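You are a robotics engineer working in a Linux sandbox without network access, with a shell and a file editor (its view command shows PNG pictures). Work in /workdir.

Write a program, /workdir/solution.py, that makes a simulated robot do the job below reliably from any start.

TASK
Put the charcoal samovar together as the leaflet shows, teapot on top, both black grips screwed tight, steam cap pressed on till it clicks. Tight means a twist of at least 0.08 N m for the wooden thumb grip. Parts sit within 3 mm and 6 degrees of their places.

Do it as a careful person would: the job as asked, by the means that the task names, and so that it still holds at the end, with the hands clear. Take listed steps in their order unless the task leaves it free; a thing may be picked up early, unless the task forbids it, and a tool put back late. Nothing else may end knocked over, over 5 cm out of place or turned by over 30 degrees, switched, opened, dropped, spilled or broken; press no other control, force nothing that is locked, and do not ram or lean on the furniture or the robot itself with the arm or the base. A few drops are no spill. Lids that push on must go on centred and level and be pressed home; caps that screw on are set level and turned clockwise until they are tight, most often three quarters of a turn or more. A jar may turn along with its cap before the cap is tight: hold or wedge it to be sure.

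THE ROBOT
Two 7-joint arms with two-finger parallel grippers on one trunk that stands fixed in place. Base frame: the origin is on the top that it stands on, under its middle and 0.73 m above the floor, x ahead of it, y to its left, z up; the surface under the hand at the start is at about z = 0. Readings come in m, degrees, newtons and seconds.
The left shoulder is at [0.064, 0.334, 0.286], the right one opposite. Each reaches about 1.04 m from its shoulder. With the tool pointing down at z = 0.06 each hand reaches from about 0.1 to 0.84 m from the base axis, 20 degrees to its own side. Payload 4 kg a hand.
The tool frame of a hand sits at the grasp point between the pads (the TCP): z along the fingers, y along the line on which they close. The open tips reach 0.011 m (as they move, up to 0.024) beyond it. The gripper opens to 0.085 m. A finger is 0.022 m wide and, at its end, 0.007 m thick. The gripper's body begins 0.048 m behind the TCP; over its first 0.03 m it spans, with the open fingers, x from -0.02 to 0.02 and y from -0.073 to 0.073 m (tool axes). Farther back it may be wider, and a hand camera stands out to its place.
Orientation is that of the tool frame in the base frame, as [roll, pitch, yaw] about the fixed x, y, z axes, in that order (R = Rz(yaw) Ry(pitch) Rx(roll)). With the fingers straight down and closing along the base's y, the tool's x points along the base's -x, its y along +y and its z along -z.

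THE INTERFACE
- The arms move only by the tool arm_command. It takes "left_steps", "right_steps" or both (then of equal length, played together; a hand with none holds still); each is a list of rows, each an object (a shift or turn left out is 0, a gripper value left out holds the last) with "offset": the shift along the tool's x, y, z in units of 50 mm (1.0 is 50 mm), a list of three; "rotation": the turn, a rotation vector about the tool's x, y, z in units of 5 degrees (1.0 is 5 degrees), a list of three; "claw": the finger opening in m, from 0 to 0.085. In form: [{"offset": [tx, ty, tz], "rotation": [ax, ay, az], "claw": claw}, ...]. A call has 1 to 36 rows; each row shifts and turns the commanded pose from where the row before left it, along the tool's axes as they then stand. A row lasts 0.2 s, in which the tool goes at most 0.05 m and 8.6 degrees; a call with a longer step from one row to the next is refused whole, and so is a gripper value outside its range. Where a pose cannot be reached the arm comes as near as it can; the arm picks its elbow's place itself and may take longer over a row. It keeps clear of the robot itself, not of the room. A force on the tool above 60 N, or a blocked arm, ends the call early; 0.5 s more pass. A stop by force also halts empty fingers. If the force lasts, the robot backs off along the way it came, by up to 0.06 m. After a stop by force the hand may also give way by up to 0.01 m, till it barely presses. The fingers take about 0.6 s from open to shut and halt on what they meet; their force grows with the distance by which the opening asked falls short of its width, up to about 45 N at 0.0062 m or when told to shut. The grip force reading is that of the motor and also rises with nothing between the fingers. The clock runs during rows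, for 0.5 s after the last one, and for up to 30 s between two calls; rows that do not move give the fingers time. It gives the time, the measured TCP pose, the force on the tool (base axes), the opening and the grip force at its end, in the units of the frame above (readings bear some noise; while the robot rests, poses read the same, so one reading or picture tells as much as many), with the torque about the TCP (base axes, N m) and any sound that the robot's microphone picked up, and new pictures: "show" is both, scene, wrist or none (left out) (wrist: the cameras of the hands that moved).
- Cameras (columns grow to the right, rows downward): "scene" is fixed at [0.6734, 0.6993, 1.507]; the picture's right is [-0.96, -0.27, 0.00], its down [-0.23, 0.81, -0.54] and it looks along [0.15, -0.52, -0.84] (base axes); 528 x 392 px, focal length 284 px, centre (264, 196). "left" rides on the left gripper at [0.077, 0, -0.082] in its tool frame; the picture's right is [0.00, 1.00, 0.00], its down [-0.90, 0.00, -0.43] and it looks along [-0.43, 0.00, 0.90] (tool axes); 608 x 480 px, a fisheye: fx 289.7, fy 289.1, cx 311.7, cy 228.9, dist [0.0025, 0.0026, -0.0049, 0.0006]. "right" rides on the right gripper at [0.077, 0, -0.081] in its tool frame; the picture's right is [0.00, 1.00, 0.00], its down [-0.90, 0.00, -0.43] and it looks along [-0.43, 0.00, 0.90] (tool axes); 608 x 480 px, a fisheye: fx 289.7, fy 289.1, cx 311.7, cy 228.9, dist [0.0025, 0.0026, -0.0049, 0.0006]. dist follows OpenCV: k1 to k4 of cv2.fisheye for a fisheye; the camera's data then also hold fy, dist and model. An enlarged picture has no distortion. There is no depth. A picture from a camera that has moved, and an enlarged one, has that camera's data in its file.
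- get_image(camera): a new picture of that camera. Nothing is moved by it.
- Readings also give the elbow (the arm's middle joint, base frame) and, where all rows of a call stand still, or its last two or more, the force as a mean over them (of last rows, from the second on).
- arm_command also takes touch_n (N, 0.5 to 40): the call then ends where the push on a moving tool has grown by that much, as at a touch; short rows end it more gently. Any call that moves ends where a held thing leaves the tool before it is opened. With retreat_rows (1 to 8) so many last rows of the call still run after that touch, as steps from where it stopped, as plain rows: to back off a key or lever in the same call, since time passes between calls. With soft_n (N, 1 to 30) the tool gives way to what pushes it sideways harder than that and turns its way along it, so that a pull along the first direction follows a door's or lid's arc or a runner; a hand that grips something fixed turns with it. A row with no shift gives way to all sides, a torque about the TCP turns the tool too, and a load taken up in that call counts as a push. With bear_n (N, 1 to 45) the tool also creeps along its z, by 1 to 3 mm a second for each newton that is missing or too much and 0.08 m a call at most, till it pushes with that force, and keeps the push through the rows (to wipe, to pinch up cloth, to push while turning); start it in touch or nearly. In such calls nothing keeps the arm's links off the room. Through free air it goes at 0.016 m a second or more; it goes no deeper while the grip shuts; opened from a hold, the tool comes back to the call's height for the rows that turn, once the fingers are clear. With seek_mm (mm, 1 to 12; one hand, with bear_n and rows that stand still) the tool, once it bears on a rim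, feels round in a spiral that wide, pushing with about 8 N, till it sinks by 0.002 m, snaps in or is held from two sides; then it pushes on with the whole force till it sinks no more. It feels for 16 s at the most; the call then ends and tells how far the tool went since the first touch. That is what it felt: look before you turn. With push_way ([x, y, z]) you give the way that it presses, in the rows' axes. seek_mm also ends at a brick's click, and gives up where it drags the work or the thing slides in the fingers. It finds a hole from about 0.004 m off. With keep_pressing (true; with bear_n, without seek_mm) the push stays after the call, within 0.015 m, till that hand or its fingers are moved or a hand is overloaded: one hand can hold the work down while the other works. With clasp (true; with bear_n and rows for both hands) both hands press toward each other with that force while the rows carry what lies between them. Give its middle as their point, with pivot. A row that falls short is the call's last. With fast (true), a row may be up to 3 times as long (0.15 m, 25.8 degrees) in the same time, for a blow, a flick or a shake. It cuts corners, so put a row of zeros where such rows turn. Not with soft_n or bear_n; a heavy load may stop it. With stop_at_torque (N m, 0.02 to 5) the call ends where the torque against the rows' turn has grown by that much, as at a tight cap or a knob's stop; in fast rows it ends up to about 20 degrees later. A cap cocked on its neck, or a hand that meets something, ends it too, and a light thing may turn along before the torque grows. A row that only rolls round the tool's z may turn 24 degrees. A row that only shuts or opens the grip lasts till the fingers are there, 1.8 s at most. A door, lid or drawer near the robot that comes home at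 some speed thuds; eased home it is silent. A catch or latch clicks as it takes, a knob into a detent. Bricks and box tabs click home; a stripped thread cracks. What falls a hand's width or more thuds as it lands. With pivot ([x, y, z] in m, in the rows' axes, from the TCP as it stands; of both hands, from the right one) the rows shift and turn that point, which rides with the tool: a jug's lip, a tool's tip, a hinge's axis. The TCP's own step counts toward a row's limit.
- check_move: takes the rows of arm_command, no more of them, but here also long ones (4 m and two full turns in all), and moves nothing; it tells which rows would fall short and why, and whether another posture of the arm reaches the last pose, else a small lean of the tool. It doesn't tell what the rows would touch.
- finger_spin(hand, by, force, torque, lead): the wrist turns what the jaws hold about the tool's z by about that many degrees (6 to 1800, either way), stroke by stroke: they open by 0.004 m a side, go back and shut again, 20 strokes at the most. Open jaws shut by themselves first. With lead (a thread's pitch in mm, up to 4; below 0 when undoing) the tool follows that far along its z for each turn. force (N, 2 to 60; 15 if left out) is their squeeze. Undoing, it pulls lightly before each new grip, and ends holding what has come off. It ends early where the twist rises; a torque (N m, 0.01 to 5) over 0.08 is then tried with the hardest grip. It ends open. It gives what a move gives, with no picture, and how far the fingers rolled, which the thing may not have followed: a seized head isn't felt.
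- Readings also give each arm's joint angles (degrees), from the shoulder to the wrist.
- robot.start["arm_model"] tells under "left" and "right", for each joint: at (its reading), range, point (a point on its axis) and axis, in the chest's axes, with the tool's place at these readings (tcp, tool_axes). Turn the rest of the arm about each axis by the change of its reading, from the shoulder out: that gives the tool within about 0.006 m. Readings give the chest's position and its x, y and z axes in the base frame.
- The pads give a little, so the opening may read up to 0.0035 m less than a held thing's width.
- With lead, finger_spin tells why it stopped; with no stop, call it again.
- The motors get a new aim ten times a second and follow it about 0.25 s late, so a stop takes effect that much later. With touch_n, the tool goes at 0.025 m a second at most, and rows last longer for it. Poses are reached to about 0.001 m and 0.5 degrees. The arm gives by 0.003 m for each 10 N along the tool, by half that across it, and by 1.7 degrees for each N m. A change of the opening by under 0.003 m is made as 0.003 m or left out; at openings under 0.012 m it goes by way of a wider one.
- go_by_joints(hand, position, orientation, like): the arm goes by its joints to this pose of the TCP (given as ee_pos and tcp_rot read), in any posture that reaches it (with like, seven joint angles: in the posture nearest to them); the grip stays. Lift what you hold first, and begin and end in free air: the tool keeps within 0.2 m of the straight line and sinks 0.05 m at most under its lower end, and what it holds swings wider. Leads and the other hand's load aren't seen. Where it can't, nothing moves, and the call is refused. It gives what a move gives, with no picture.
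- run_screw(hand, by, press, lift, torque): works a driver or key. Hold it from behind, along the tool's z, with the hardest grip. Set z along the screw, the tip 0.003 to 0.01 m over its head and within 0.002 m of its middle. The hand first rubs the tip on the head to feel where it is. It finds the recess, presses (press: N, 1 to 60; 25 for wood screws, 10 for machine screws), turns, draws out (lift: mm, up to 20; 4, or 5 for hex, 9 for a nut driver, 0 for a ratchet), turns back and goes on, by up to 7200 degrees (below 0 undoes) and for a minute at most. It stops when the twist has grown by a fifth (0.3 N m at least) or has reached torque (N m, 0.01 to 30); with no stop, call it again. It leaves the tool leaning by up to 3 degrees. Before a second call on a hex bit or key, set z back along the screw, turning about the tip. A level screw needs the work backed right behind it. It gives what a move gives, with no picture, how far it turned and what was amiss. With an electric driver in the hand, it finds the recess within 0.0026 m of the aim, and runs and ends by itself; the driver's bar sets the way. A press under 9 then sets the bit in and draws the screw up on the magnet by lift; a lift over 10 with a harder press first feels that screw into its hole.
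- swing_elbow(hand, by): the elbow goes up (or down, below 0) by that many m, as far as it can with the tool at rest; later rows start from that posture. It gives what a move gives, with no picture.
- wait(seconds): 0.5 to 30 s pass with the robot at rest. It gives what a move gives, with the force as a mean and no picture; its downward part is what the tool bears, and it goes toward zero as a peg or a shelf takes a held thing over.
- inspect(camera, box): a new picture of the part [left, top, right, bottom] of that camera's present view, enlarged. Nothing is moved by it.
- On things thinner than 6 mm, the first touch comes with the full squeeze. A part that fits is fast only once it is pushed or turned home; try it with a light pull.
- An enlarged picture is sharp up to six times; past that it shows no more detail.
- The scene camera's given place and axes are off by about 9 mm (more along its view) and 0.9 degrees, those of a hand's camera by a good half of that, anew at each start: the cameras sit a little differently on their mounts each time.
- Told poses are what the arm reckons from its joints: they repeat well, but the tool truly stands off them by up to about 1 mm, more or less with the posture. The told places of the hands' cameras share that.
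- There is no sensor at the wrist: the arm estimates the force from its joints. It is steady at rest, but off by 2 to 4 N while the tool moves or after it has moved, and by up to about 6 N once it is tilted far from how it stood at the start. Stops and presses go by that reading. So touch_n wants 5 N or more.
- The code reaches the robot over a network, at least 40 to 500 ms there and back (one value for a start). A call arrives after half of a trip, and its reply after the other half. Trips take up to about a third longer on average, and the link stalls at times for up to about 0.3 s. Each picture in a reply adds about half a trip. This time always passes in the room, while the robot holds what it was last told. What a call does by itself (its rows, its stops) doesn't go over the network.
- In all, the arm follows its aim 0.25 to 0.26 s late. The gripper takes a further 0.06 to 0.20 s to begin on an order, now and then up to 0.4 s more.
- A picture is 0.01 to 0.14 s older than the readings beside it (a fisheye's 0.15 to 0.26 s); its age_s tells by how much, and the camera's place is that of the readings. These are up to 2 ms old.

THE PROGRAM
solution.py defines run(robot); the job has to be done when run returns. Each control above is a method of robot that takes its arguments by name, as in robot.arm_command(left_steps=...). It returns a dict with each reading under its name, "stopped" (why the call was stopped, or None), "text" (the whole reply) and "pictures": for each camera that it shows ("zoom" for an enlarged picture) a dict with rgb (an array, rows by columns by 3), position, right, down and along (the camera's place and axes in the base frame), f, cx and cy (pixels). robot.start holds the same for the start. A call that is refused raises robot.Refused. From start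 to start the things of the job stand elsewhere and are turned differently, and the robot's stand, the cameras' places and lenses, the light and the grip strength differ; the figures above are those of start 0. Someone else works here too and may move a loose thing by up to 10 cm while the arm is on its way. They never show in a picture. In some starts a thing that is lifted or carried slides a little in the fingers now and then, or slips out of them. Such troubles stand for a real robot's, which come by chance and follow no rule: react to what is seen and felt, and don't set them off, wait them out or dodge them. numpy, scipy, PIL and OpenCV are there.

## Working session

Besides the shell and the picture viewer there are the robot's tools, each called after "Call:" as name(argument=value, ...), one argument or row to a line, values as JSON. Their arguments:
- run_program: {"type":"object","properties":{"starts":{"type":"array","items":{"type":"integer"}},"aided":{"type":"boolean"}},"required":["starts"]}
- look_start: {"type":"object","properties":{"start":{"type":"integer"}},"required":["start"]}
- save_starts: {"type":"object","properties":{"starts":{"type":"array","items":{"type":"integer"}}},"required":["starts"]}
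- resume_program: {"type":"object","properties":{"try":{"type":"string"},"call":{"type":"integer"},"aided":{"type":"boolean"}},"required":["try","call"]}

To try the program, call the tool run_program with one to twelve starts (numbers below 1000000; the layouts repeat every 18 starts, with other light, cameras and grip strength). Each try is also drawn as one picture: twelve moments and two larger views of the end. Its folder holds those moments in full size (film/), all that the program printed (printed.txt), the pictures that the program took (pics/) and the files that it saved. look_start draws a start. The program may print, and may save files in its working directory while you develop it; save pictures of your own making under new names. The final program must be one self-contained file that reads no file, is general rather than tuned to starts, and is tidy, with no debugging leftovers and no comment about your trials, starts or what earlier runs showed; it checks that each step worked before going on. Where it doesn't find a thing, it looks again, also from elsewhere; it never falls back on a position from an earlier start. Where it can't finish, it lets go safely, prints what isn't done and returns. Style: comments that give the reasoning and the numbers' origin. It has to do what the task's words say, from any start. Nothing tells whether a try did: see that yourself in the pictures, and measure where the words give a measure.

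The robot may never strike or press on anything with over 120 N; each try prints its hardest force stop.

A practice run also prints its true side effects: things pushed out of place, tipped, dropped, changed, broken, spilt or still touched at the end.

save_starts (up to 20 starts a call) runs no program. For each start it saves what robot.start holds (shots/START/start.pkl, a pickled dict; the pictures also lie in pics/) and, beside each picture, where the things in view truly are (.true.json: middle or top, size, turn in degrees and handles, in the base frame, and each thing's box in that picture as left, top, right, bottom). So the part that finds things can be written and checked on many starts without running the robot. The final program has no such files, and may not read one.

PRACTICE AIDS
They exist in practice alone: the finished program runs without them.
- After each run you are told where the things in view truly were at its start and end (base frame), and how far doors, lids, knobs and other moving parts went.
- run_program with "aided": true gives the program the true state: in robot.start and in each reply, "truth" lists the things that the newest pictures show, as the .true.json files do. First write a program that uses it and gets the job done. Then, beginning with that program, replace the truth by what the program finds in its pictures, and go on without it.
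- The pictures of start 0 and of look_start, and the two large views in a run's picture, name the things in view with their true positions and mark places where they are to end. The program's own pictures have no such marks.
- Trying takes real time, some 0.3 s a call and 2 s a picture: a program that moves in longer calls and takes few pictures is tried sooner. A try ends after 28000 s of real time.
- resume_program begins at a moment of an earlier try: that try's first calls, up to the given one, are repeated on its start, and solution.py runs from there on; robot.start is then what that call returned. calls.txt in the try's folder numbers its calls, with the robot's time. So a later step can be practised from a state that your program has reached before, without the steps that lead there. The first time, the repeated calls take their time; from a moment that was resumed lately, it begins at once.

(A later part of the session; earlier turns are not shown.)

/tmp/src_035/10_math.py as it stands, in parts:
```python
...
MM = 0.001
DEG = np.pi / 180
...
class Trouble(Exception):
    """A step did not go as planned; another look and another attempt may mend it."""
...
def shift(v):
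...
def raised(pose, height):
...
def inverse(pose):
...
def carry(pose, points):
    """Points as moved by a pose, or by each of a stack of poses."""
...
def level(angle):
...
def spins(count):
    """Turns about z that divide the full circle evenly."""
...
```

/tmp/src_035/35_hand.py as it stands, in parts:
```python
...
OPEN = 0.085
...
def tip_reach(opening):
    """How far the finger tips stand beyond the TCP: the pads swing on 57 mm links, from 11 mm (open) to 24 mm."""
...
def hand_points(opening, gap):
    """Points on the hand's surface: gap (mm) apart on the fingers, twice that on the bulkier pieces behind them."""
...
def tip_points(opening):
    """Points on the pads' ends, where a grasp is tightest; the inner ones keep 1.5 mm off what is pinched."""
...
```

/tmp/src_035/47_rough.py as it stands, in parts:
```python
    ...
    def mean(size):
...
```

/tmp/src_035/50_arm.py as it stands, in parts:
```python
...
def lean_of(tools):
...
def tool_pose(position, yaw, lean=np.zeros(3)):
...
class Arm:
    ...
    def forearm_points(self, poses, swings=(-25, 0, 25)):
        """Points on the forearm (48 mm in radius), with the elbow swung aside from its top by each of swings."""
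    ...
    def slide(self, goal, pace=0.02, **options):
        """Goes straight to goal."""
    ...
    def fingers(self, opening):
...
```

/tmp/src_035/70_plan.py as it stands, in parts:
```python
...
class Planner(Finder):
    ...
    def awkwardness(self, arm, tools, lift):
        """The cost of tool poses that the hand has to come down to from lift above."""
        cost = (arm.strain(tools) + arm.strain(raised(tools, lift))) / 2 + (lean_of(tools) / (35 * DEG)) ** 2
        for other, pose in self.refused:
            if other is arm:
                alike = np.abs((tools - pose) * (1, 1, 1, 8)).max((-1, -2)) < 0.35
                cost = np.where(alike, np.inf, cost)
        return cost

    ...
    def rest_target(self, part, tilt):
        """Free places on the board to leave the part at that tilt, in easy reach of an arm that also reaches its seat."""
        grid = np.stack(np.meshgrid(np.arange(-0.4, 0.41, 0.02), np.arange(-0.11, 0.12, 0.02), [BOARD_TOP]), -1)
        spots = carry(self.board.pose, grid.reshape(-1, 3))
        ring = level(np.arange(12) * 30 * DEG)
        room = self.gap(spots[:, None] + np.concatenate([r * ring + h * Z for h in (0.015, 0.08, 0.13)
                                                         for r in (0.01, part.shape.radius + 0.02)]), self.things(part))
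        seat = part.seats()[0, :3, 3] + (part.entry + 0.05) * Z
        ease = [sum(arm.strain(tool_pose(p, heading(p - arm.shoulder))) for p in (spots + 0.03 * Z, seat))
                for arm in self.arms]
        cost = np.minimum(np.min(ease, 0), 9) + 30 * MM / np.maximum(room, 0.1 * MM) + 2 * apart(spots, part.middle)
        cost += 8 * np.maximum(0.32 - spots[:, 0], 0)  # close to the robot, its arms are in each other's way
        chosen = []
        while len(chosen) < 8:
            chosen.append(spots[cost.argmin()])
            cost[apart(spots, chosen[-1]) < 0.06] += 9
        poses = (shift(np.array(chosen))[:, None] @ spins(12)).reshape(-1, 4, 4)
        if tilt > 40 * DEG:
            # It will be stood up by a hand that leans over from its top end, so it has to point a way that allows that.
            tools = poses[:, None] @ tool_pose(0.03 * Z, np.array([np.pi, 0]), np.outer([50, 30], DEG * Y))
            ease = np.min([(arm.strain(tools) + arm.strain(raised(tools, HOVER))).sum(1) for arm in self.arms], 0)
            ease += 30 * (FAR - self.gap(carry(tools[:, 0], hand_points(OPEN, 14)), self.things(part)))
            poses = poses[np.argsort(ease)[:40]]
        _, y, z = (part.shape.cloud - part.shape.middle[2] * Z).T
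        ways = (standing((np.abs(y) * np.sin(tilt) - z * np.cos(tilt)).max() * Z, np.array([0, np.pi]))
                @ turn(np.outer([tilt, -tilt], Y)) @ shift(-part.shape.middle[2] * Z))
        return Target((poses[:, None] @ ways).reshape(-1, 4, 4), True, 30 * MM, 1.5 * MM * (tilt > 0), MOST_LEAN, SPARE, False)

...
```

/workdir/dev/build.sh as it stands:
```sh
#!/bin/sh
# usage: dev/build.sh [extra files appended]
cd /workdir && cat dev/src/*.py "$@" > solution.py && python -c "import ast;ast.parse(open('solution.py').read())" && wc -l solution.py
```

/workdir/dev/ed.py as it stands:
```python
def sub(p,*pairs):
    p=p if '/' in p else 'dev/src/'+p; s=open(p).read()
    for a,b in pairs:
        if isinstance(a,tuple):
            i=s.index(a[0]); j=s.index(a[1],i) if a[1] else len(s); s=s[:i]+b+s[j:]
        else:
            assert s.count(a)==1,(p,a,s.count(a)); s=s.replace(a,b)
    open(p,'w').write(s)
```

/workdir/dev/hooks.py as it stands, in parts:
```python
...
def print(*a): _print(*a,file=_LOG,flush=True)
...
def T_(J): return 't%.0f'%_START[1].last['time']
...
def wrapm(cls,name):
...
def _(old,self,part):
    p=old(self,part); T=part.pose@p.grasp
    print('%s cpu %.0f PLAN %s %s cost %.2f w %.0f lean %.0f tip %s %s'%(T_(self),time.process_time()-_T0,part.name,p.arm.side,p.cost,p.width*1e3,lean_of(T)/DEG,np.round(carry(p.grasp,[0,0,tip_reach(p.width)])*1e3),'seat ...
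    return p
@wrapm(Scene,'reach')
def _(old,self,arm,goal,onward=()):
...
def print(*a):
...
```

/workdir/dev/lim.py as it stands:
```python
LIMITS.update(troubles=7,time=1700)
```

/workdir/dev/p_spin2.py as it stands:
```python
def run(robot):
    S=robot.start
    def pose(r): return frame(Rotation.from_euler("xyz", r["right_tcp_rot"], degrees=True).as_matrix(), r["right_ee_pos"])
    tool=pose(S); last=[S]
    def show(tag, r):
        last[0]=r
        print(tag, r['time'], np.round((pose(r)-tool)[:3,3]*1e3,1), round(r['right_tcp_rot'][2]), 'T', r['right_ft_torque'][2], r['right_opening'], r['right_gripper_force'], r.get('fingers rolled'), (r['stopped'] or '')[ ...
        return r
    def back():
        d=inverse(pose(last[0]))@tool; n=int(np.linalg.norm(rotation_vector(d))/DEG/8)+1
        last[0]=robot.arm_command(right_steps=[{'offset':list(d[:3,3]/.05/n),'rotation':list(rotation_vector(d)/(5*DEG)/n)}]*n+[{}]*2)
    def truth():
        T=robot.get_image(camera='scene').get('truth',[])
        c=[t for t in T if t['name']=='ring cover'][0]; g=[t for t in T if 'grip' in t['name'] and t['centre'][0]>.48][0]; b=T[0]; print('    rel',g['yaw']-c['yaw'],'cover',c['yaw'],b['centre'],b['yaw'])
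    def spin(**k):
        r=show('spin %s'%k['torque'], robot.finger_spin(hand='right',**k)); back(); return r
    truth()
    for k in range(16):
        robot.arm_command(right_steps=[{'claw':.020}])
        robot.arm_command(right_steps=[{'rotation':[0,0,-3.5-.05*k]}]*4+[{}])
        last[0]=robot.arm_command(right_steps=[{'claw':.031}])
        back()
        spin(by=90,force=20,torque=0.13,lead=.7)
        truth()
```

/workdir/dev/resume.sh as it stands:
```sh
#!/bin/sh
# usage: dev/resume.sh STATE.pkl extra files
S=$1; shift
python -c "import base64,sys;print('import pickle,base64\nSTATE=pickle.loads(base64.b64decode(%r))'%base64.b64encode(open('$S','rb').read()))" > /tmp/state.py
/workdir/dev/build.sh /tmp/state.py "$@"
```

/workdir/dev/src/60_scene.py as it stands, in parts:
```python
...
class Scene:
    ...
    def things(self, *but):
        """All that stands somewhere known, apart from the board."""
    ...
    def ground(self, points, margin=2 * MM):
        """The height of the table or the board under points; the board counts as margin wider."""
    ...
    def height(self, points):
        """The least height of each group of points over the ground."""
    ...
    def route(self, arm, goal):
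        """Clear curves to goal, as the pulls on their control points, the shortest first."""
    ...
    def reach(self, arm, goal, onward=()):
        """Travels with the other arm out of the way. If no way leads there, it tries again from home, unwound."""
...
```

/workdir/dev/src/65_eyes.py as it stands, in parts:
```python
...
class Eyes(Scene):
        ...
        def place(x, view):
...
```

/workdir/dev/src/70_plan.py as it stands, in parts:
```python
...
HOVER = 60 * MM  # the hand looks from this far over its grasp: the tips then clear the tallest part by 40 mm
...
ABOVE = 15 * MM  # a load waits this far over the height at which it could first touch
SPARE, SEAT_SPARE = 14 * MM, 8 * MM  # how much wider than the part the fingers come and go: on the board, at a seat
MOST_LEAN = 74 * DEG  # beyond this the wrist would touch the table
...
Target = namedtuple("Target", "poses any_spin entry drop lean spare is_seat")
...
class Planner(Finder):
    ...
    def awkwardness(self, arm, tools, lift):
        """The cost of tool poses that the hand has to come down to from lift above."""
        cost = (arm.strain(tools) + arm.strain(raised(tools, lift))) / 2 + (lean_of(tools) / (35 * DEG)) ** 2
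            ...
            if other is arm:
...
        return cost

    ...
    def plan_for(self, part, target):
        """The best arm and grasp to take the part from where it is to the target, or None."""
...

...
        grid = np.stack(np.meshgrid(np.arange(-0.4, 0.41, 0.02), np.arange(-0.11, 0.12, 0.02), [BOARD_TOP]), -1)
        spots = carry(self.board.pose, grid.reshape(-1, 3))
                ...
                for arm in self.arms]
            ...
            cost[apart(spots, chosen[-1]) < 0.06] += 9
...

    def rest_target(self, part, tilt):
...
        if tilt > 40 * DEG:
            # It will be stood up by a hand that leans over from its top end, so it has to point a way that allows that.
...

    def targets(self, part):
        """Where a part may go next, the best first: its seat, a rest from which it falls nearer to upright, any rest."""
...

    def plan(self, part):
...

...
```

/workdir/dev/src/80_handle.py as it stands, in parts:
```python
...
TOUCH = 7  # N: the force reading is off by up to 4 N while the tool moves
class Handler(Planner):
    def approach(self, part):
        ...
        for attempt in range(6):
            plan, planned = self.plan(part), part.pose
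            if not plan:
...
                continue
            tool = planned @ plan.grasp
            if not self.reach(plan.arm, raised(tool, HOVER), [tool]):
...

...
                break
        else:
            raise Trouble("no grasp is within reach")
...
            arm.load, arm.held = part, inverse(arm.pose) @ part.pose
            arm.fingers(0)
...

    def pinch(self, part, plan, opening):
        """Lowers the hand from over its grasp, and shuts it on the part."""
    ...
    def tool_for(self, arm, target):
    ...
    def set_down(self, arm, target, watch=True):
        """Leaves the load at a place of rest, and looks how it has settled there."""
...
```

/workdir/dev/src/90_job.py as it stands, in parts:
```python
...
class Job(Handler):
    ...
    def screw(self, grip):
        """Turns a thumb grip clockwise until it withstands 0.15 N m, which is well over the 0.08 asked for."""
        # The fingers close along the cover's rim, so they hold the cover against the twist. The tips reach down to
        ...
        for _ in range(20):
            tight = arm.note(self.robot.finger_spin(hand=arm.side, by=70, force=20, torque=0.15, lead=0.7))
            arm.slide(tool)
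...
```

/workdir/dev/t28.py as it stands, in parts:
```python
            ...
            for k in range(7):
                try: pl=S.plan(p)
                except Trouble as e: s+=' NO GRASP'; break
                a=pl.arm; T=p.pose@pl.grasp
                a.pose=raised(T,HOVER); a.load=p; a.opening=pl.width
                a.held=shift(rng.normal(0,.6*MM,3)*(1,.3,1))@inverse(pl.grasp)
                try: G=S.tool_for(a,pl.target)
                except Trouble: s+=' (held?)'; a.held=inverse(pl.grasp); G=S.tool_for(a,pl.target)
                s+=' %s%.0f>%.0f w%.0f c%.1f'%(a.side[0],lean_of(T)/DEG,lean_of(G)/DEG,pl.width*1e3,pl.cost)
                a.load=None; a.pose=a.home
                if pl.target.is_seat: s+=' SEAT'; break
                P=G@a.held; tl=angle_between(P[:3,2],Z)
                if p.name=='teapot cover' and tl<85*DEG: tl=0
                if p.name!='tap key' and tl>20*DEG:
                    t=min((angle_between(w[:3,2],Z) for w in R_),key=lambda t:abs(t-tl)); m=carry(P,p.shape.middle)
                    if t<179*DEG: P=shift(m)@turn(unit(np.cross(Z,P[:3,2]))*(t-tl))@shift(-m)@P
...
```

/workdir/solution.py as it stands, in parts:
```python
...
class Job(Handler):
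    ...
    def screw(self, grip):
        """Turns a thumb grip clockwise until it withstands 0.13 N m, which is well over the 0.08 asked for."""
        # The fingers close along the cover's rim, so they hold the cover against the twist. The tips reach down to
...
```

```bash
cd /workdir && export OMP_NUM_THREADS=1 && python - <<'E'
exec(open('dev/ed.py').read())
sub('90_job.py',("withstands 0.13 N m","withstands 0.15 N m"),("torque=0.13","torque=0.15"))
sub('70_plan.py',
("""                alike = np.abs((tools - pose) * (1, 1, 1, 8)).max((-1, -2)) < 0.35
                cost = np.where(alike, np.inf, cost)
""","""                # What failed is ruled out, and each failure speaks for the other arm around that place.
                cost = np.where(np.abs((tools - pose) * (1, 1, 1, 8)).max((-1, -2)) < 0.35, np.inf,
                                cost + (np.linalg.norm((tools - pose)[..., :3, 3], axis=-1) < 0.04))
"""),
('''    def rest_target(self, part, tilt):
        """Free places on the board to leave the part at that tilt, in easy reach of an arm that also reaches its seat."""
''','''    def free_places(self, part):
        """Poses on the board with room for the part, in easy reach of an arm that also reaches its seat."""
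'''),
('''        poses = (shift(np.array(chosen))[:, None] @ spins(12)).reshape(-1, 4, 4)
''','''        return (shift(np.array(chosen))[:, None] @ spins(12)).reshape(-1, 4, 4)

    def rest_target(self, part, tilt):
        """Ways to leave the part on the board at that tilt."""
        poses = self.free_places(part)
'''),
(('    def plan(self, part):',''),'''    def plan(self, part):
        return next(filter(None, (self.plan_for(part, target) for target in self.targets(part))), None)

    def slanted_ways(self, part):
        """Ways to reach in for a part along the fingers and pinch it anyhow, the best first: arm, tool pose, width."""
        cloud, others, ways = carry(part.pose, part.shape.cloud), self.things(part), []
        steps = shift(np.outer(np.linspace(0, -REACH_IN, 6), Z))
        for yaw, lean in itertools.product(np.arange(0, 360, 15) * DEG, np.arange(-70, 71, 10) * DEG):
            across = level(yaw + np.pi / 2)
            span = (cloud - part.middle) @ across
            width = round(np.ptp(span), 3)
            # The tips go 5 mm past the part's middle, if they then stay 2 mm off the ground even when shut.
            tool = tool_pose(part.middle + (span.min() + width / 2) * across, yaw, lean * across)
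            tool = tool @ shift((5 * MM - tip_reach(width)) * Z)
            tool = raised(tool, max(2 * MM - min(self.height(carry(tool, tip_points(w))) for w in (0, width + SPARE)), 0))
            costs = [self.awkwardness(arm, tool @ steps[::5], 0).mean() for arm in self.arms]
            if width < OPEN - SPARE and np.isfinite(min(costs)):
                hand = np.concatenate([hand_points(w, 8) for w in (width, width + SPARE)])
                for arm, cost in zip(self.arms, costs):
                    points = np.concatenate([carry(tool @ steps, hand), arm.forearm_points(tool @ steps)], 1)
                    gap = self.gap(points, others).min()
                    if np.isfinite(cost) and min(gap, self.height(points).min()) > 1.5 * MM:
                        ways.append((0.3 * cost + 8 * MM / gap + 20 * width, arm, tool, width))
        return [way[1:] for way in sorted(ways, key=lambda way: way[0])]
'''),
("ABOVE = 15 * MM","REACH_IN = 80 * MM  # a slanted way in is this long: from outside the body's belly to its foot\nABOVE = 15 * MM"))
sub('80_handle.py',
('''            plan, planned = self.plan(part), part.pose
''','''            plan, planned = self.plan(part), part.pose
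            if not plan:
                self.draw_out(part)
                continue
'''),
('''    def pinch(self''','''    def draw_out(self, part):
        """Moves a part that lies too near the body for a proper grasp to a free place, and leaves it as it lay."""
        for arm, tool, width in self.slanted_ways(part)[:6]:
            outside = tool @ shift(-REACH_IN * Z)
            self.refused.append((arm, tool))  # if it comes to this again, another way is due
            if self.reach(arm, outside, [tool]):
                break
        else:
            raise Trouble("no grasp is within reach")
        lying = shift(-part.middle * (1, 1, 0) - self.ground(part.middle) * Z) @ part.pose
        arm.fingers(width + SPARE)
        with contextlib.suppress(Trouble):  # whatever happens, the hand has to come out the way that it went in
            arm.slide(tool, 5 * MM, touch_n=TOUCH + 3)
            arm.load, arm.held = part, inverse(arm.pose) @ part.pose
            arm.fingers(0)
            arm.slide(outside, 10 * MM)
        arm.slide(outside, 10 * MM)
        if not arm.load or arm.opening < 1 * MM:
            raise Trouble("it was not drawn out")
        self.set_down(arm, Target(self.free_places(part) @ lying, False, 30 * MM, 1.5 * MM, MOST_LEAN, SPARE, False), False)

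    def pinch(self'''))
E
sed -n 30,60p dev/t28.py
```

```text
                a.pose=raised(T,HOVER); a.load=p; a.opening=pl.width
                a.held=shift(rng.normal(0,.6*MM,3)*(1,.3,1))@inverse(pl.grasp)
                try: G=S.tool_for(a,pl.target)
                except Trouble: s+=' (held?)'; a.held=inverse(pl.grasp); G=S.tool_for(a,pl.target)
                s+=' %s%.0f>%.0f w%.0f c%.1f'%(a.side[0],lean_of(T)/DEG,lean_of(G)/DEG,pl.width*1e3,pl.cost)
                a.load=None; a.pose=a.home
                if pl.target.is_seat: s+=' SEAT'; break
                P=G@a.held; tl=angle_between(P[:3,2],Z)
                if p.name=='teapot cover' and tl<85*DEG: tl=0
                if p.name!='tap key' and tl>20*DEG:
                    t=min((angle_between(w[:3,2],Z) for w in R_),key=lambda t:abs(t-tl)); m=carry(P,p.shape.middle)
                    if t<179*DEG: P=shift(m)@turn(unit(np.cross(Z,P[:3,2]))*(t-tl))@shift(-m)@P
                elif tl<=20*DEG: P=upright(P,0)
                p.pose=raised(P,-S.height(carry(P,p.shape.cloud))); s+='[%.0f]'%(angle_between(p.pose[:3,2],Z)/DEG)
            else: s+=' LOOP'
            print(s,'%.0fs'%(time.time()-t0),flush=True)
        p.pose=p.seats()[0]; p.mounted=True
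```

```bash
cd /workdir && export OMP_NUM_THREADS=1 && python - <<'E'
s=open('dev/t28.py').read()
s=s.replace("""                try: pl=S.plan(p)
                except Trouble as e: s+=' NO GRASP'; break
""","""                pl=S.plan(p)
                if not pl:
                    t1=time.time(); W=S.slanted_ways(p); s+=' DRAW(%d ways %.0fs)'%(len(W),time.time()-t1)
                    for a,T,w in W[:6]:
                        out=T@shift(-REACH_IN*Z)
                        if next(S.route(a,out),None) is not None: break
                    else: s+=' NO WAY'; break
                    a.pose=out; a.load=p; a.held=inverse(T)@p.pose; a.opening=w
                    tg=Target(S.free_places(p)@shift(-p.middle*(1,1,0)-S.ground(p.middle)*Z)@p.pose,False,30*MM,1.5*MM,MOST_LEAN,SPARE,False)
                    try: G=S.tool_for(a,tg)
                    except Trouble: s+=' NO REST'; a.load=None; a.pose=a.home; a.opening=OPEN; break
                    s+=' %s%.0f w%.0f%s'%(a.side[0],lean_of(T)/DEG,w*1e3,'' if next(S.route(a,raised(G,45*MM)),None) is not None else ' NO ROUTE')
                    p.pose=raised(G@a.held,-1.5*MM); a.load=None; a.pose=a.home; a.opening=OPEN; continue
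""").replace("a.load=None; a.pose=a.home\n                if pl.target","a.load=None; a.pose=a.home; a.opening=OPEN\n                if pl.target")
open('dev/t28.py','w').write(s)
E
(timeout 500 python dev/t28.py 1 9 > /tmp/a.txt 2>&1 & timeout 500 python dev/t28.py 2 9 > /tmp/b.txt 2>&1; wait); cat /tmp/a.txt /tmp/b.txt | wc -l; cat /tmp/a.txt /tmp/b.txt | grep "DRAW\|LOOP\|Error" | cut -c1-200
```

```text
107
 8 eft thumb grip tilt   0 b  -2 a 132 d100: DRAW(0 ways 16s) NO WAY 24s
 8 steam cap      tilt  90 b 167 a -59 d 80: DRAW(9 ways 16s) r50 w20 r0>45 w16 c3.2[90] r30>45 w16 c4.0[0] r0>0 w16 c2.1 SEAT 24s
 8 teapot crown   tilt  80 b-152 a -18 d108: DRAW(19 ways 16s) r40 w55 r50>30 w58 c3.8 SEAT 24s
 4 tap key        tilt 100 b-108 a 113 d123: DRAW(47 ways 14s) r10 w59 r1>1 w35 c3.5[100] r41>60 w35 c9.0[0] r0>0 w4 c2.0 SEAT 17s
 4 steam cap      tilt 180 b -94 a 127 d 88: DRAW(4 ways 19s) l50 w16 l40>35 w16 c4.0[90] r10>50 w16 c4.5[90] l40>35 w16 c4.8[0] r0>0 w16 c2.0 SEAT 44s
 4 tap key        tilt 100 b  94 a -45 d 98: DRAW(24 ways 11s) r30 w59 r1>1 w35 c3.7[100] l41>60 w35 c8.7[0] r0>0 w4 c1.9 SEAT 12s
 4 eft thumb grip tilt  77 b 170 a  31 d 89: DRAW(8 ways 14s) l50 w23 l16>53 w23 c4.4[0] l0>0 w23 c1.5 SEAT 23s
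17 eft thumb grip tilt 180 b -17 a 116 d 80: DRAW(0 ways 17s) NO WAY 31s
13 eft thumb grip tilt  77 b -80 a  55 d 76: DRAW(0 ways 18s) NO WAY 24s
13 steam cap      tilt  90 b-112 a  23 d 87: DRAW(0 ways 18s) NO WAY 23s
 7 tap key        tilt 100 b-170 a  49 d 92: DRAW(11 ways 12s) l50 w46 r1>1 w35 c3.5[100] l41>60 w35 c8.5[0] l0>0 w4 c1.9 SEAT 14s
 7 eft thumb grip tilt   0 b-179 a  40 d 79: DRAW(2 ways 14s) l50 w23 r0>0 w23 c1.5 SEAT 21s
 7 steam cap      tilt 135 b -32 a-173 d121: r28>50 w16 c4.3[90] r0>45 w16 c3.4[90] r0>45 w16 c3.1[90] r0>45 w16 c3.4[90] r0>45 w16 c3.4[90] r0>45 w16 c3.4[90] r0>45 w16 c3.4[90] LOOP 10s
 1 tap key        tilt 100 b -11 a-138 d 87: DRAW(1 ways 13s) l40 w52 l1>1 w35 c3.4[100] r31>70 w35 c9.6[0] r0>0 w4 c1.9 SEAT 21s
 1 teapot cover   tilt 139 b-178 a  55 d125: DRAW(61 ways 14s) l30 w42 l31>46 w51 c6.6[0] l0>0 w14 c1.4 SEAT 26s
10 chimney damper tilt  65 b-175 a-111 d 79: DRAW(6 ways 17s) l50 w31 l14>60 w14 c4.7[0] r0>0 w14 c1.6 SEAT 37s
 9 eft thumb grip tilt   0 b -99 a-152 d 72: DRAW(0 ways 19s) NO WAY 23s
 9 chimney damper tilt  65 b  83 a  30 d 78: DRAW(11 ways 15s) l30 w31 r47>30 w14 c5.3 SEAT 24s
 2 steam cap      tilt   0 b 144 a   9 d 76: DRAW(0 ways 15s) NO WAY 19s
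 2 teapot crown   tilt  80 b 179 a  44 d131: DRAW(46 ways 12s) l30 w56 r50>30 w58 c3.9 SEAT 21s
 2 leaf infuser   tilt  82 b -68 a 157 d 88: DRAW(1 ways 19s) r70 w58 NO ROUTE r22>53 w51 c5.8[0] r0>0 w51 c4.2 SEAT 37s
 2 teapot cover   tilt 139 b  64 a -71 d 94: DRAW(29 ways 15s) r30 w40 r39>36 w51 c6.0[0] r0>0 w14 c1.4 SEAT 22s
 3 tap key        tilt 100 b   1 a 138 d121: DRAW(2 ways 13s) r30 w55 r41>60 w35 c9.3[0] r0>0 w4 c1.9 SEAT 17s
 0 steam cap      tilt 135 b -75 a  60 d 94: DRAW(25 ways 18s) r40 w21 l47>30 w16 c4.3[90] l40>35 w16 c3.9[0] l0>0 w16 c2.0 SEAT 30s
 0 teapot crown   tilt  80 b -87 a  48 d 91: DRAW(8 ways 18s) l70 w70 l24>55 w58 c4.1[0] l0>0 w58 c1.1 SEAT 28s
 0 teapot cover   tilt 139 b-178 a -43 d109: DRAW(20 ways 15s) r40 w43 r29>46 w51 c6.2[0] r0>0 w14 c1.4 SEAT 25s
 0 tap key        tilt 100 b 128 a -97 d104: DRAW(40 ways 10s) r30 w59 r10>10 w35 c3.7[100] r51>50 w35 c9.1[0] l0>0 w4 c1.9 SEAT 12s
 0 eft thumb grip tilt 180 b 172 a -53 d 79: DRAW(8 ways 14s) r50 w23 r40>35 w23 c4.2[77] r47>30 w23 c4.5 SEAT 28s
 0 chimney damper tilt   0 b -90 a  45 d 76: DRAW(0 ways 19s) NO WAY 27s
```

```bash
cd /workdir && python - <<'E'
exec(open('dev/ed.py').read())
sub('dev/hooks.py',("    p=old(self,part); T=part.pose@p.grasp\n","    p=old(self,part)\n    if not p: print(T_(self),'NO PLAN',part.name); return p\n    T=part.pose@p.grasp\n"),
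("@wrapm(Scene,'reach')","""@wrapm(Planner,'slanted_ways')
def _(old,self,part):
    w=old(self,part); print('  slanted',len(w),[(a.side,round(lean_of(t)/DEG),x) for a,t,x in w[:3]]); return w
@wrapm(Scene,'reach')"""))
E
ls runs/041_start16/state* | tr '\n' ' '; sh dev/resume.sh runs/041_start16/state_159_left_thumb_grip.pkl dev/truthscene.py dev/hooks.py dev/lim.py
```

```text
runs/041_start16/state_046_bearings.pkl runs/041_start16/state_084_tap_key.pkl runs/041_start16/state_108_ring_cover.pkl runs/041_start16/state_135_left_thumb_grip.pkl runs/041_start16/state_152_left_thumb_grip.pkl runs/041_start16/state_159_left_thumb_grip.pkl runs/041_start16/state_162_left_thumb_grip.pkl runs/041_start16/state_165_left_thumb_grip.pkl runs/041_start16/state_168_left_thumb_grip.pkl runs/041_start16/state_171_left_thumb_grip.pkl runs/041_start16/state_174_left_thumb_grip.pkl 2243 solution.py
```

Call:
resume_program(
  try="041_start16",
  call=159,
  aided=true,
)

```text
start 16: the program ran to its end; ended at 1184 s after 496 calls; force stops 0; side effects: none; picture: runs/043_start16/film.png
truly, at the start (base frame, m): charcoal samovar middle [0.509, -0.014, 0.112], turned -44.0 degrees; tap key middle [0.762, -0.314, 0.042], turned 116.0 degrees; ring cover middle [0.626, -0.222, 0.025], turned 137.0 degrees; chimney damper middle [0.551, -0.296, 0.025], turned -42.0 degrees; teapot crown middle [0.295, 0.36, 0.035], turned 92.0 degrees; brewing teapot middle [0.214, 0.127, 0.045], turned 126.0 degrees; leaf infuser middle [0.398, 0.109, 0.031], turned 112.0 degrees; teapot cover middle [0.17, 0.331, 0.021], turned 113.0 degrees; wooden thumb grip middle [0.816, -0.255, 0.025], turned 155.0 degrees; wooden thumb grip middle [0.648, -0.083, 0.025],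 turned -36.0 degrees; steam cap middle [0.77, -0.206, 0.021], turned -72.0 degrees; samovar leaflet middle [0.423, -0.474, 0.133], turned 120.0 degrees; samovar board middle [0.491, -0.021, 0.018], turned 137.0 degrees
truly, at the end (base frame, m): charcoal samovar middle [0.509, -0.013, 0.112], turned -44.0 degrees; tap key middle [0.461, -0.063, 0.12], turned 135.0 degrees; ring cover middle [0.532, 0.009, 0.184], turned -44.0 degrees; chimney damper middle [0.531, 0.009, 0.217], turned -36.0 degrees; teapot crown middle [0.531, 0.009, 0.22], turned 92.0 degrees; brewing teapot middle [0.531, 0.009, 0.27], turned -44.0 degrees; leaf infuser middle [0.531, 0.009, 0.285], turned 117.0 degrees; teapot cover middle [0.531, 0.009, 0.311], turned 145.0 degrees; wooden thumb grip middle [0.571, -0.03, 0.196], turned 126.0 degrees; wooden thumb grip middle [0.492, 0.047, 0.196], turned -104.0 degrees; steam cap middle [0.493, -0.031, 0.192], turned -56.0 degrees; samovar leaflet middle [0.423, -0.474, 0.133], turned 120.0 degrees
['The samovar is put together.', 'END t1184 cpu 115']
```

```bash
cd /workdir && sh dev/lg.sh 043 | cut -c1-160; python dev/turns.py '043_*'
```

```text
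== /workdir/runs/043_start16/log.txt
t294 NO PLAN left thumb grip
  slanted 55 [('right', 20, np.float64(0.026)), ('right', 20, np.float64(0.029)), ('right', 30, np.float64(0.029))]
  001_examine_left_thumb_grip anew 0.72 603 d [ 0.5 -2.5 -0.2] [ 3.4  0.2 -0. ] TRUE [ 0.  1. -1.] tilt 91/90
t344 left thumb grip right cost 4.14 w 23 lean 21 tip [ 3.  1. 13.] REST
  002_examine_left_thumb_grip anew 0.63 583 d [ 0.2 -0.3 -0.2] [ 0.8 -0.8  0. ] TRUE [ 0.  1. -1.] tilt 90/90
  elbow right [ 0.34 -0.4   0.59] -> [ 0.33 -0.35  0.61] lean 32
  elbow right [ 0.37 -0.52  0.49] -> [ 0.37 -0.33  0.57] lean 54
t384 left thumb grip right cost 1.33 w 23 lean 0 tip [-0. -0. 11.] seat
    grip aside 0.5 up 1.9 ang 0.2 due 0.3
    t 518.6 right STOP twist ['fingers rolled: 51.0'] F [0.9, -0.2, -0.2] op 0.0343
t532 right thumb grip right cost 2.15 w 23 lean 20 tip [ 2.  0. 13.] seat
  018_examine_right_thumb_grip anew 0.83 887 d [-0.6 -0.2  0. ] [-0.  0.  0.] TRUE [ 322. -303. -171.] tilt 0/0
    grip aside 0.2 up 2.3 ang 0.4 due 3.8
    t 663.4 right STOP twist ['fingers rolled: 41.0'] F [-0.2, 0.4, 0.5] op 0.0343
t676 steam cap right cost 2.10 w 16 lean 10 tip [0. 0. 5.] seat
    cap aside 0.2 up 1.4 ang 0.1 due 4.7
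    t 738.9 right STOP  ['heard: snap'] F [-6.0, -5.6, 30.2] op 0.0
    cover aside 0.5 up 0.0 ang 0.1 due 0.5
t836 chimney damper right cost 1.49 w 14 lean 0 tip [-0. -0. 14.] seat
chimney damper: the fingers did not close on it
t859 chimney damper right cost 1.56 w 14 lean 0 tip [-0. -0. 14.] seat
  058_examine_chimney_damper anew 0.00 -0 GONE
chimney damper: it is no longer where it was
    damper aside 309.2 up -192.0 ang 0.0 due 309.2
t872 chimney damper right cost 1.49 w 14 lean 0 tip [-0.  0. 14.] seat
    damper aside 0.5 up -0.0 ang 0.0 due 0.5
t910 teapot crown left cost 1.18 w 58 lean 10 tip [-1.  0. 34.] seat
    crown aside 0.5 up 0.0 ang 0.0 due 0.5
t952 brewing teapot right cost 1.11 w 10 lean 0 tip [-60.   0.  19.] seat
  elbow right [ 0.22 -0.22  0.66] -> [ 0.2  -0.2   0.66] lean 0
  elbow right [ 0.22 -0.16  0.63] -> [ 0.2  -0.15  0.64] lean 0
    t 978.3 right STOP stopped in row 7 (right hand): the held thing left the tool; the commanded pose is now the [] F [0.8, 0.8, 0.0] op 0.0
brewing teapot: the right arm was stopped (stopped in row 7 (right hand): the held thing left the tool; the commanded pose is now the measured one)
    teapot aside 326.3 up -225.0 ang 0.0 due 326.5
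t993 brewing teapot right cost 0.95 w 10 lean 0 tip [-60.   0.  19.] seat
  LOAD MOVED [-1.5 -0.3 -2.5] [-0.3  2.9 -0.2]  TRUE [ 1.  0. -0.] tilt 3/3 dyaw 0
    teapot aside 0.4 up -0.0 ang 0.2 due 0.1
t1035 leaf infuser left cost 4.55 w 51 lean 0 tip [-0. -0. 32.] seat
    infuser aside 0.6 up 0.1 ang 0.0 due 0.7
t1085 teapot cover right cost 4.53 w 14 lean 6 tip [-8.  4. 24.] seat
  NO REACH right [0.16 0.34 0.11] [ 0.72  1.38  1.56 -1.96]
t1095 teapot cover left cost 4.63 w 14 lean 39 tip [-8. -4. 24.] REST
  103_examine_teapot_cover anew 0.85 1113 d [-0.8  0.8  0.4] [ 0.9  1.2 -0. ] TRUE [ 1. -1.  0.] tilt 27/27
t1125 teapot cover left cost 1.60 w 14 lean 10 tip [-0. -0. 19.] seat
    cover aside 0.3 up -0.3 ang 0.2 due 0.8
  119_tap_key sh 0.48 len 649 d [-0.2  0.2  0. ] [0. 0. 0.] TRUE [ 0.  0. -0.] tilt 0/0 dyaw 0
The samovar is put together.
END t1184 cpu 115
empty spots 0
043_start16 [('+1', 0.198, 0.196), ('+1', 0.198, 0.196)]
```

```bash
cd /workdir && for f in $(grep -l "left the tool" runs/0[2-4]*/log.txt); do echo "== $f"; grep -B3 -A6 "STOP.*left the tool" $f | grep "STOP\|held_\|FOUND\|PLAN" | sed 's/the commanded pose is now the//; s/stopped in //' | cut -c1-150; done
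```

```text
== runs/023_start2/log.txt
  059_held_right_thumb_grip sh 0.59 len 858 d [0.3 0.4 0.4] [0.1 0.2 0. ] TRUE [-0. -0. -1.] tilt 0/0
    t 427.6 right STOP row 10 (right hand): the held thing left the tool; the commanded pose is now th ['heard: thud'] F [0.3, -0.5, -0.2] op 0.0
  t441 062_spot FOUND thumb grip 0.82 347 TRUE [-0. -0. -0.] tilt 0/0
t441 cpu 74 PLAN right thumb grip right cost 1.66 w 23 lean 10 tip [-0.  1. 12.] seat
t933 cpu 103 PLAN steam cap right cost 0.94 w 16 lean 0 tip [ 1. -1.  7.] REST
    t 944.7 right STOP row 8 (right hand): the held thing left the tool;  [] F [-2.0, -0.4, -0.3] op 0.0
  t959 111_spot FOUND steam cap 0.67 159 TRUE [-0. -1.  0.] tilt 89/90
t959 cpu 106 PLAN steam cap right cost 1.06 w 16 lean 8 tip [ 2. -1.  7.] REST
== runs/031_start3/log.txt
  168_held_teapot_cover sh 0.82 len 1242 d [-0.   0.3 -0.5] [-0.6  0.  -0. ] TRUE [-0.  0. -0.] tilt 0/0
    t 1155.4 left STOP row 16 (left hand): the held thing left the tool;  ['heard: thud'] F [1.6, 2.7, -0.3] op 0.0
  t1169 171_spot FOUND apot cover 0.86 935 TRUE [-0. -0. -0.] tilt 0/0
t1169 cpu 167 PLAN teapot cover left cost 1.58 w 14 lean 0 tip [ 0.  0. 18.] seat
== runs/031_start8/log.txt
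  048_held_tap_key sh 0.66 len 793 d [0.1 1.4 0.3] [-0.8  0.   0.8] TRUE [-1. -1. -1.] tilt 100/100 dyaw 0
    t 234.0 right STOP row 6 (right hand): the held thing left the tool;  [] F [1.7, -0.6, 0.5] op 0.0
  t247 051_spot FOUND tap key 0.76 607 TRUE [-1. -0. -0.] tilt 100/101 dyaw -0
t247 cpu 72 PLAN tap key right cost 4.31 w 18 lean 17 tip [ 1.  2. 16.] REST
  061_held_tap_key sh 0.00 len 0 d [ 0. -0.  0.] [-0.  0. -0.] TRUE [-1.  1.  1.] tilt 99/103 dyaw 0
    t 340.1 right STOP row 4 (right hand): the held thing left the tool;  [] F [2.7, -0.3, -0.1] op 0.0
  t362 064_spot FOUND tap key 0.73 585 TRUE [-1. -1. -0.] tilt 100/101 dyaw 0
t362 cpu 89 PLAN tap key right cost 5.09 w 35 lean 1 tip [ 0.  3. 39.] REST
== runs/034_start2/log.txt
  076_held_steam_cap sh 0.83 len 715 d [ 0.7 -0.1 -0.4] [-0.  -0.4 -0.1] TRUE [-1. -0. -0.] tilt 90/90
    t 621.3 right STOP row 14 (right hand): the held thing left the tool; the commanded pose is now th [] F [0.1, 1.5, 0.5] op 0.0
  t636 079_spot FOUND steam cap 0.62 158 TRUE [-1. -1.  0.] tilt 89/90
t636 cpu 79 PLAN steam cap right cost 4.15 w 16 lean 40 tip [1. 1. 5.] REST
== runs/040_start1/log.txt
t160 cpu 53 PLAN tap key right cost 2.61 w 4 lean 10 tip [ 1. -0. 51.] seat
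    t 174.9 right STOP row 5 (right hand): the held thing left the tool;  [] F [1.4, 1.0, 0.1] op 0.0
  t189 041_spot FOUND tap key 0.66 307 TRUE [ 0.  1. -0.] tilt 0/0 dyaw 180
t189 cpu 58 PLAN tap key right cost 2.62 w 4 lean 10 tip [ 1. -0. 51.] seat
== runs/040_start12/log.txt
  115_held_chimney_damper sh 0.81 len 1462 d [0.1 0.8 0.3] [ 0.6  0.2 -0.9] TRUE [-0.  0. -0.] tilt 42/42
    t 954.6 right STOP row 5 (right hand): the held thing left the tool;  [] F [0.7, -1.2, 2.2] op 0.0
  t972 118_spot FOUND ney damper 0.69 552 TRUE [ 1. -0. -0.] tilt 49/49
t972 cpu 121 PLAN chimney damper right cost 2.71 w 14 lean 19 tip [-7. -7. 19.] seat
  129_held_teapot_crown sh 0.75 len 2873 d [ 0.1  0.2 -0. ] [0.3 0.1 0. ] TRUE [ 0. -1. -1.] tilt 0/0
    t 1043.2 right STOP row 4 (right hand): the held thing left the tool;  [] F [3.5, 0.3, 0.6] op 0.0
  t1060 132_spot FOUND apot crown 0.81 2072 TRUE [-0. -0.  0.] tilt 0/0
t1060 cpu 133 PLAN teapot crown right cost 1.06 w 58 lean 0 tip [-0. -0. 34.] seat
== runs/041_start16/log.txt
  056_held_left_thumb_grip sh 0.57 len 793 d [-0.5 -0.6  0.3] [ 1.4  0.1 -0.7] TRUE [ 1.  0. -1.] tilt 1/1
    t 271.9 right STOP row 8 (right hand): the held thing left the tool;  ['heard: thud'] F [0.5, 0.6, 0.9] op 0.0
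  t285 059_spot FOUND thumb grip 0.77 285 TRUE [-0.  1. -1.] tilt 92/90
== runs/043_start16/log.txt
    t 978.3 right STOP row 7 (right hand): the held thing left the tool;  [] F [0.8, 0.8, 0.0] op 0.0
  t993 083_spot FOUND ing teapot 0.75 1003 TRUE [-0.  1. -0.] tilt 0/0 dyaw 0
t993 cpu 84 PLAN brewing teapot right cost 0.95 w 10 lean 0 tip [-60.   0.  19.] seat
```

```bash
cd /workdir && echo "LIMITS.update(troubles=12,time=2400)" > dev/lim.py && dev/build.sh dev/truthscene.py dev/hooks.py dev/lim.py && df -h /workdir | tail -1
```

```text
2241 solution.py
/dev/vda        252G  5.8G   76G   8% /
```

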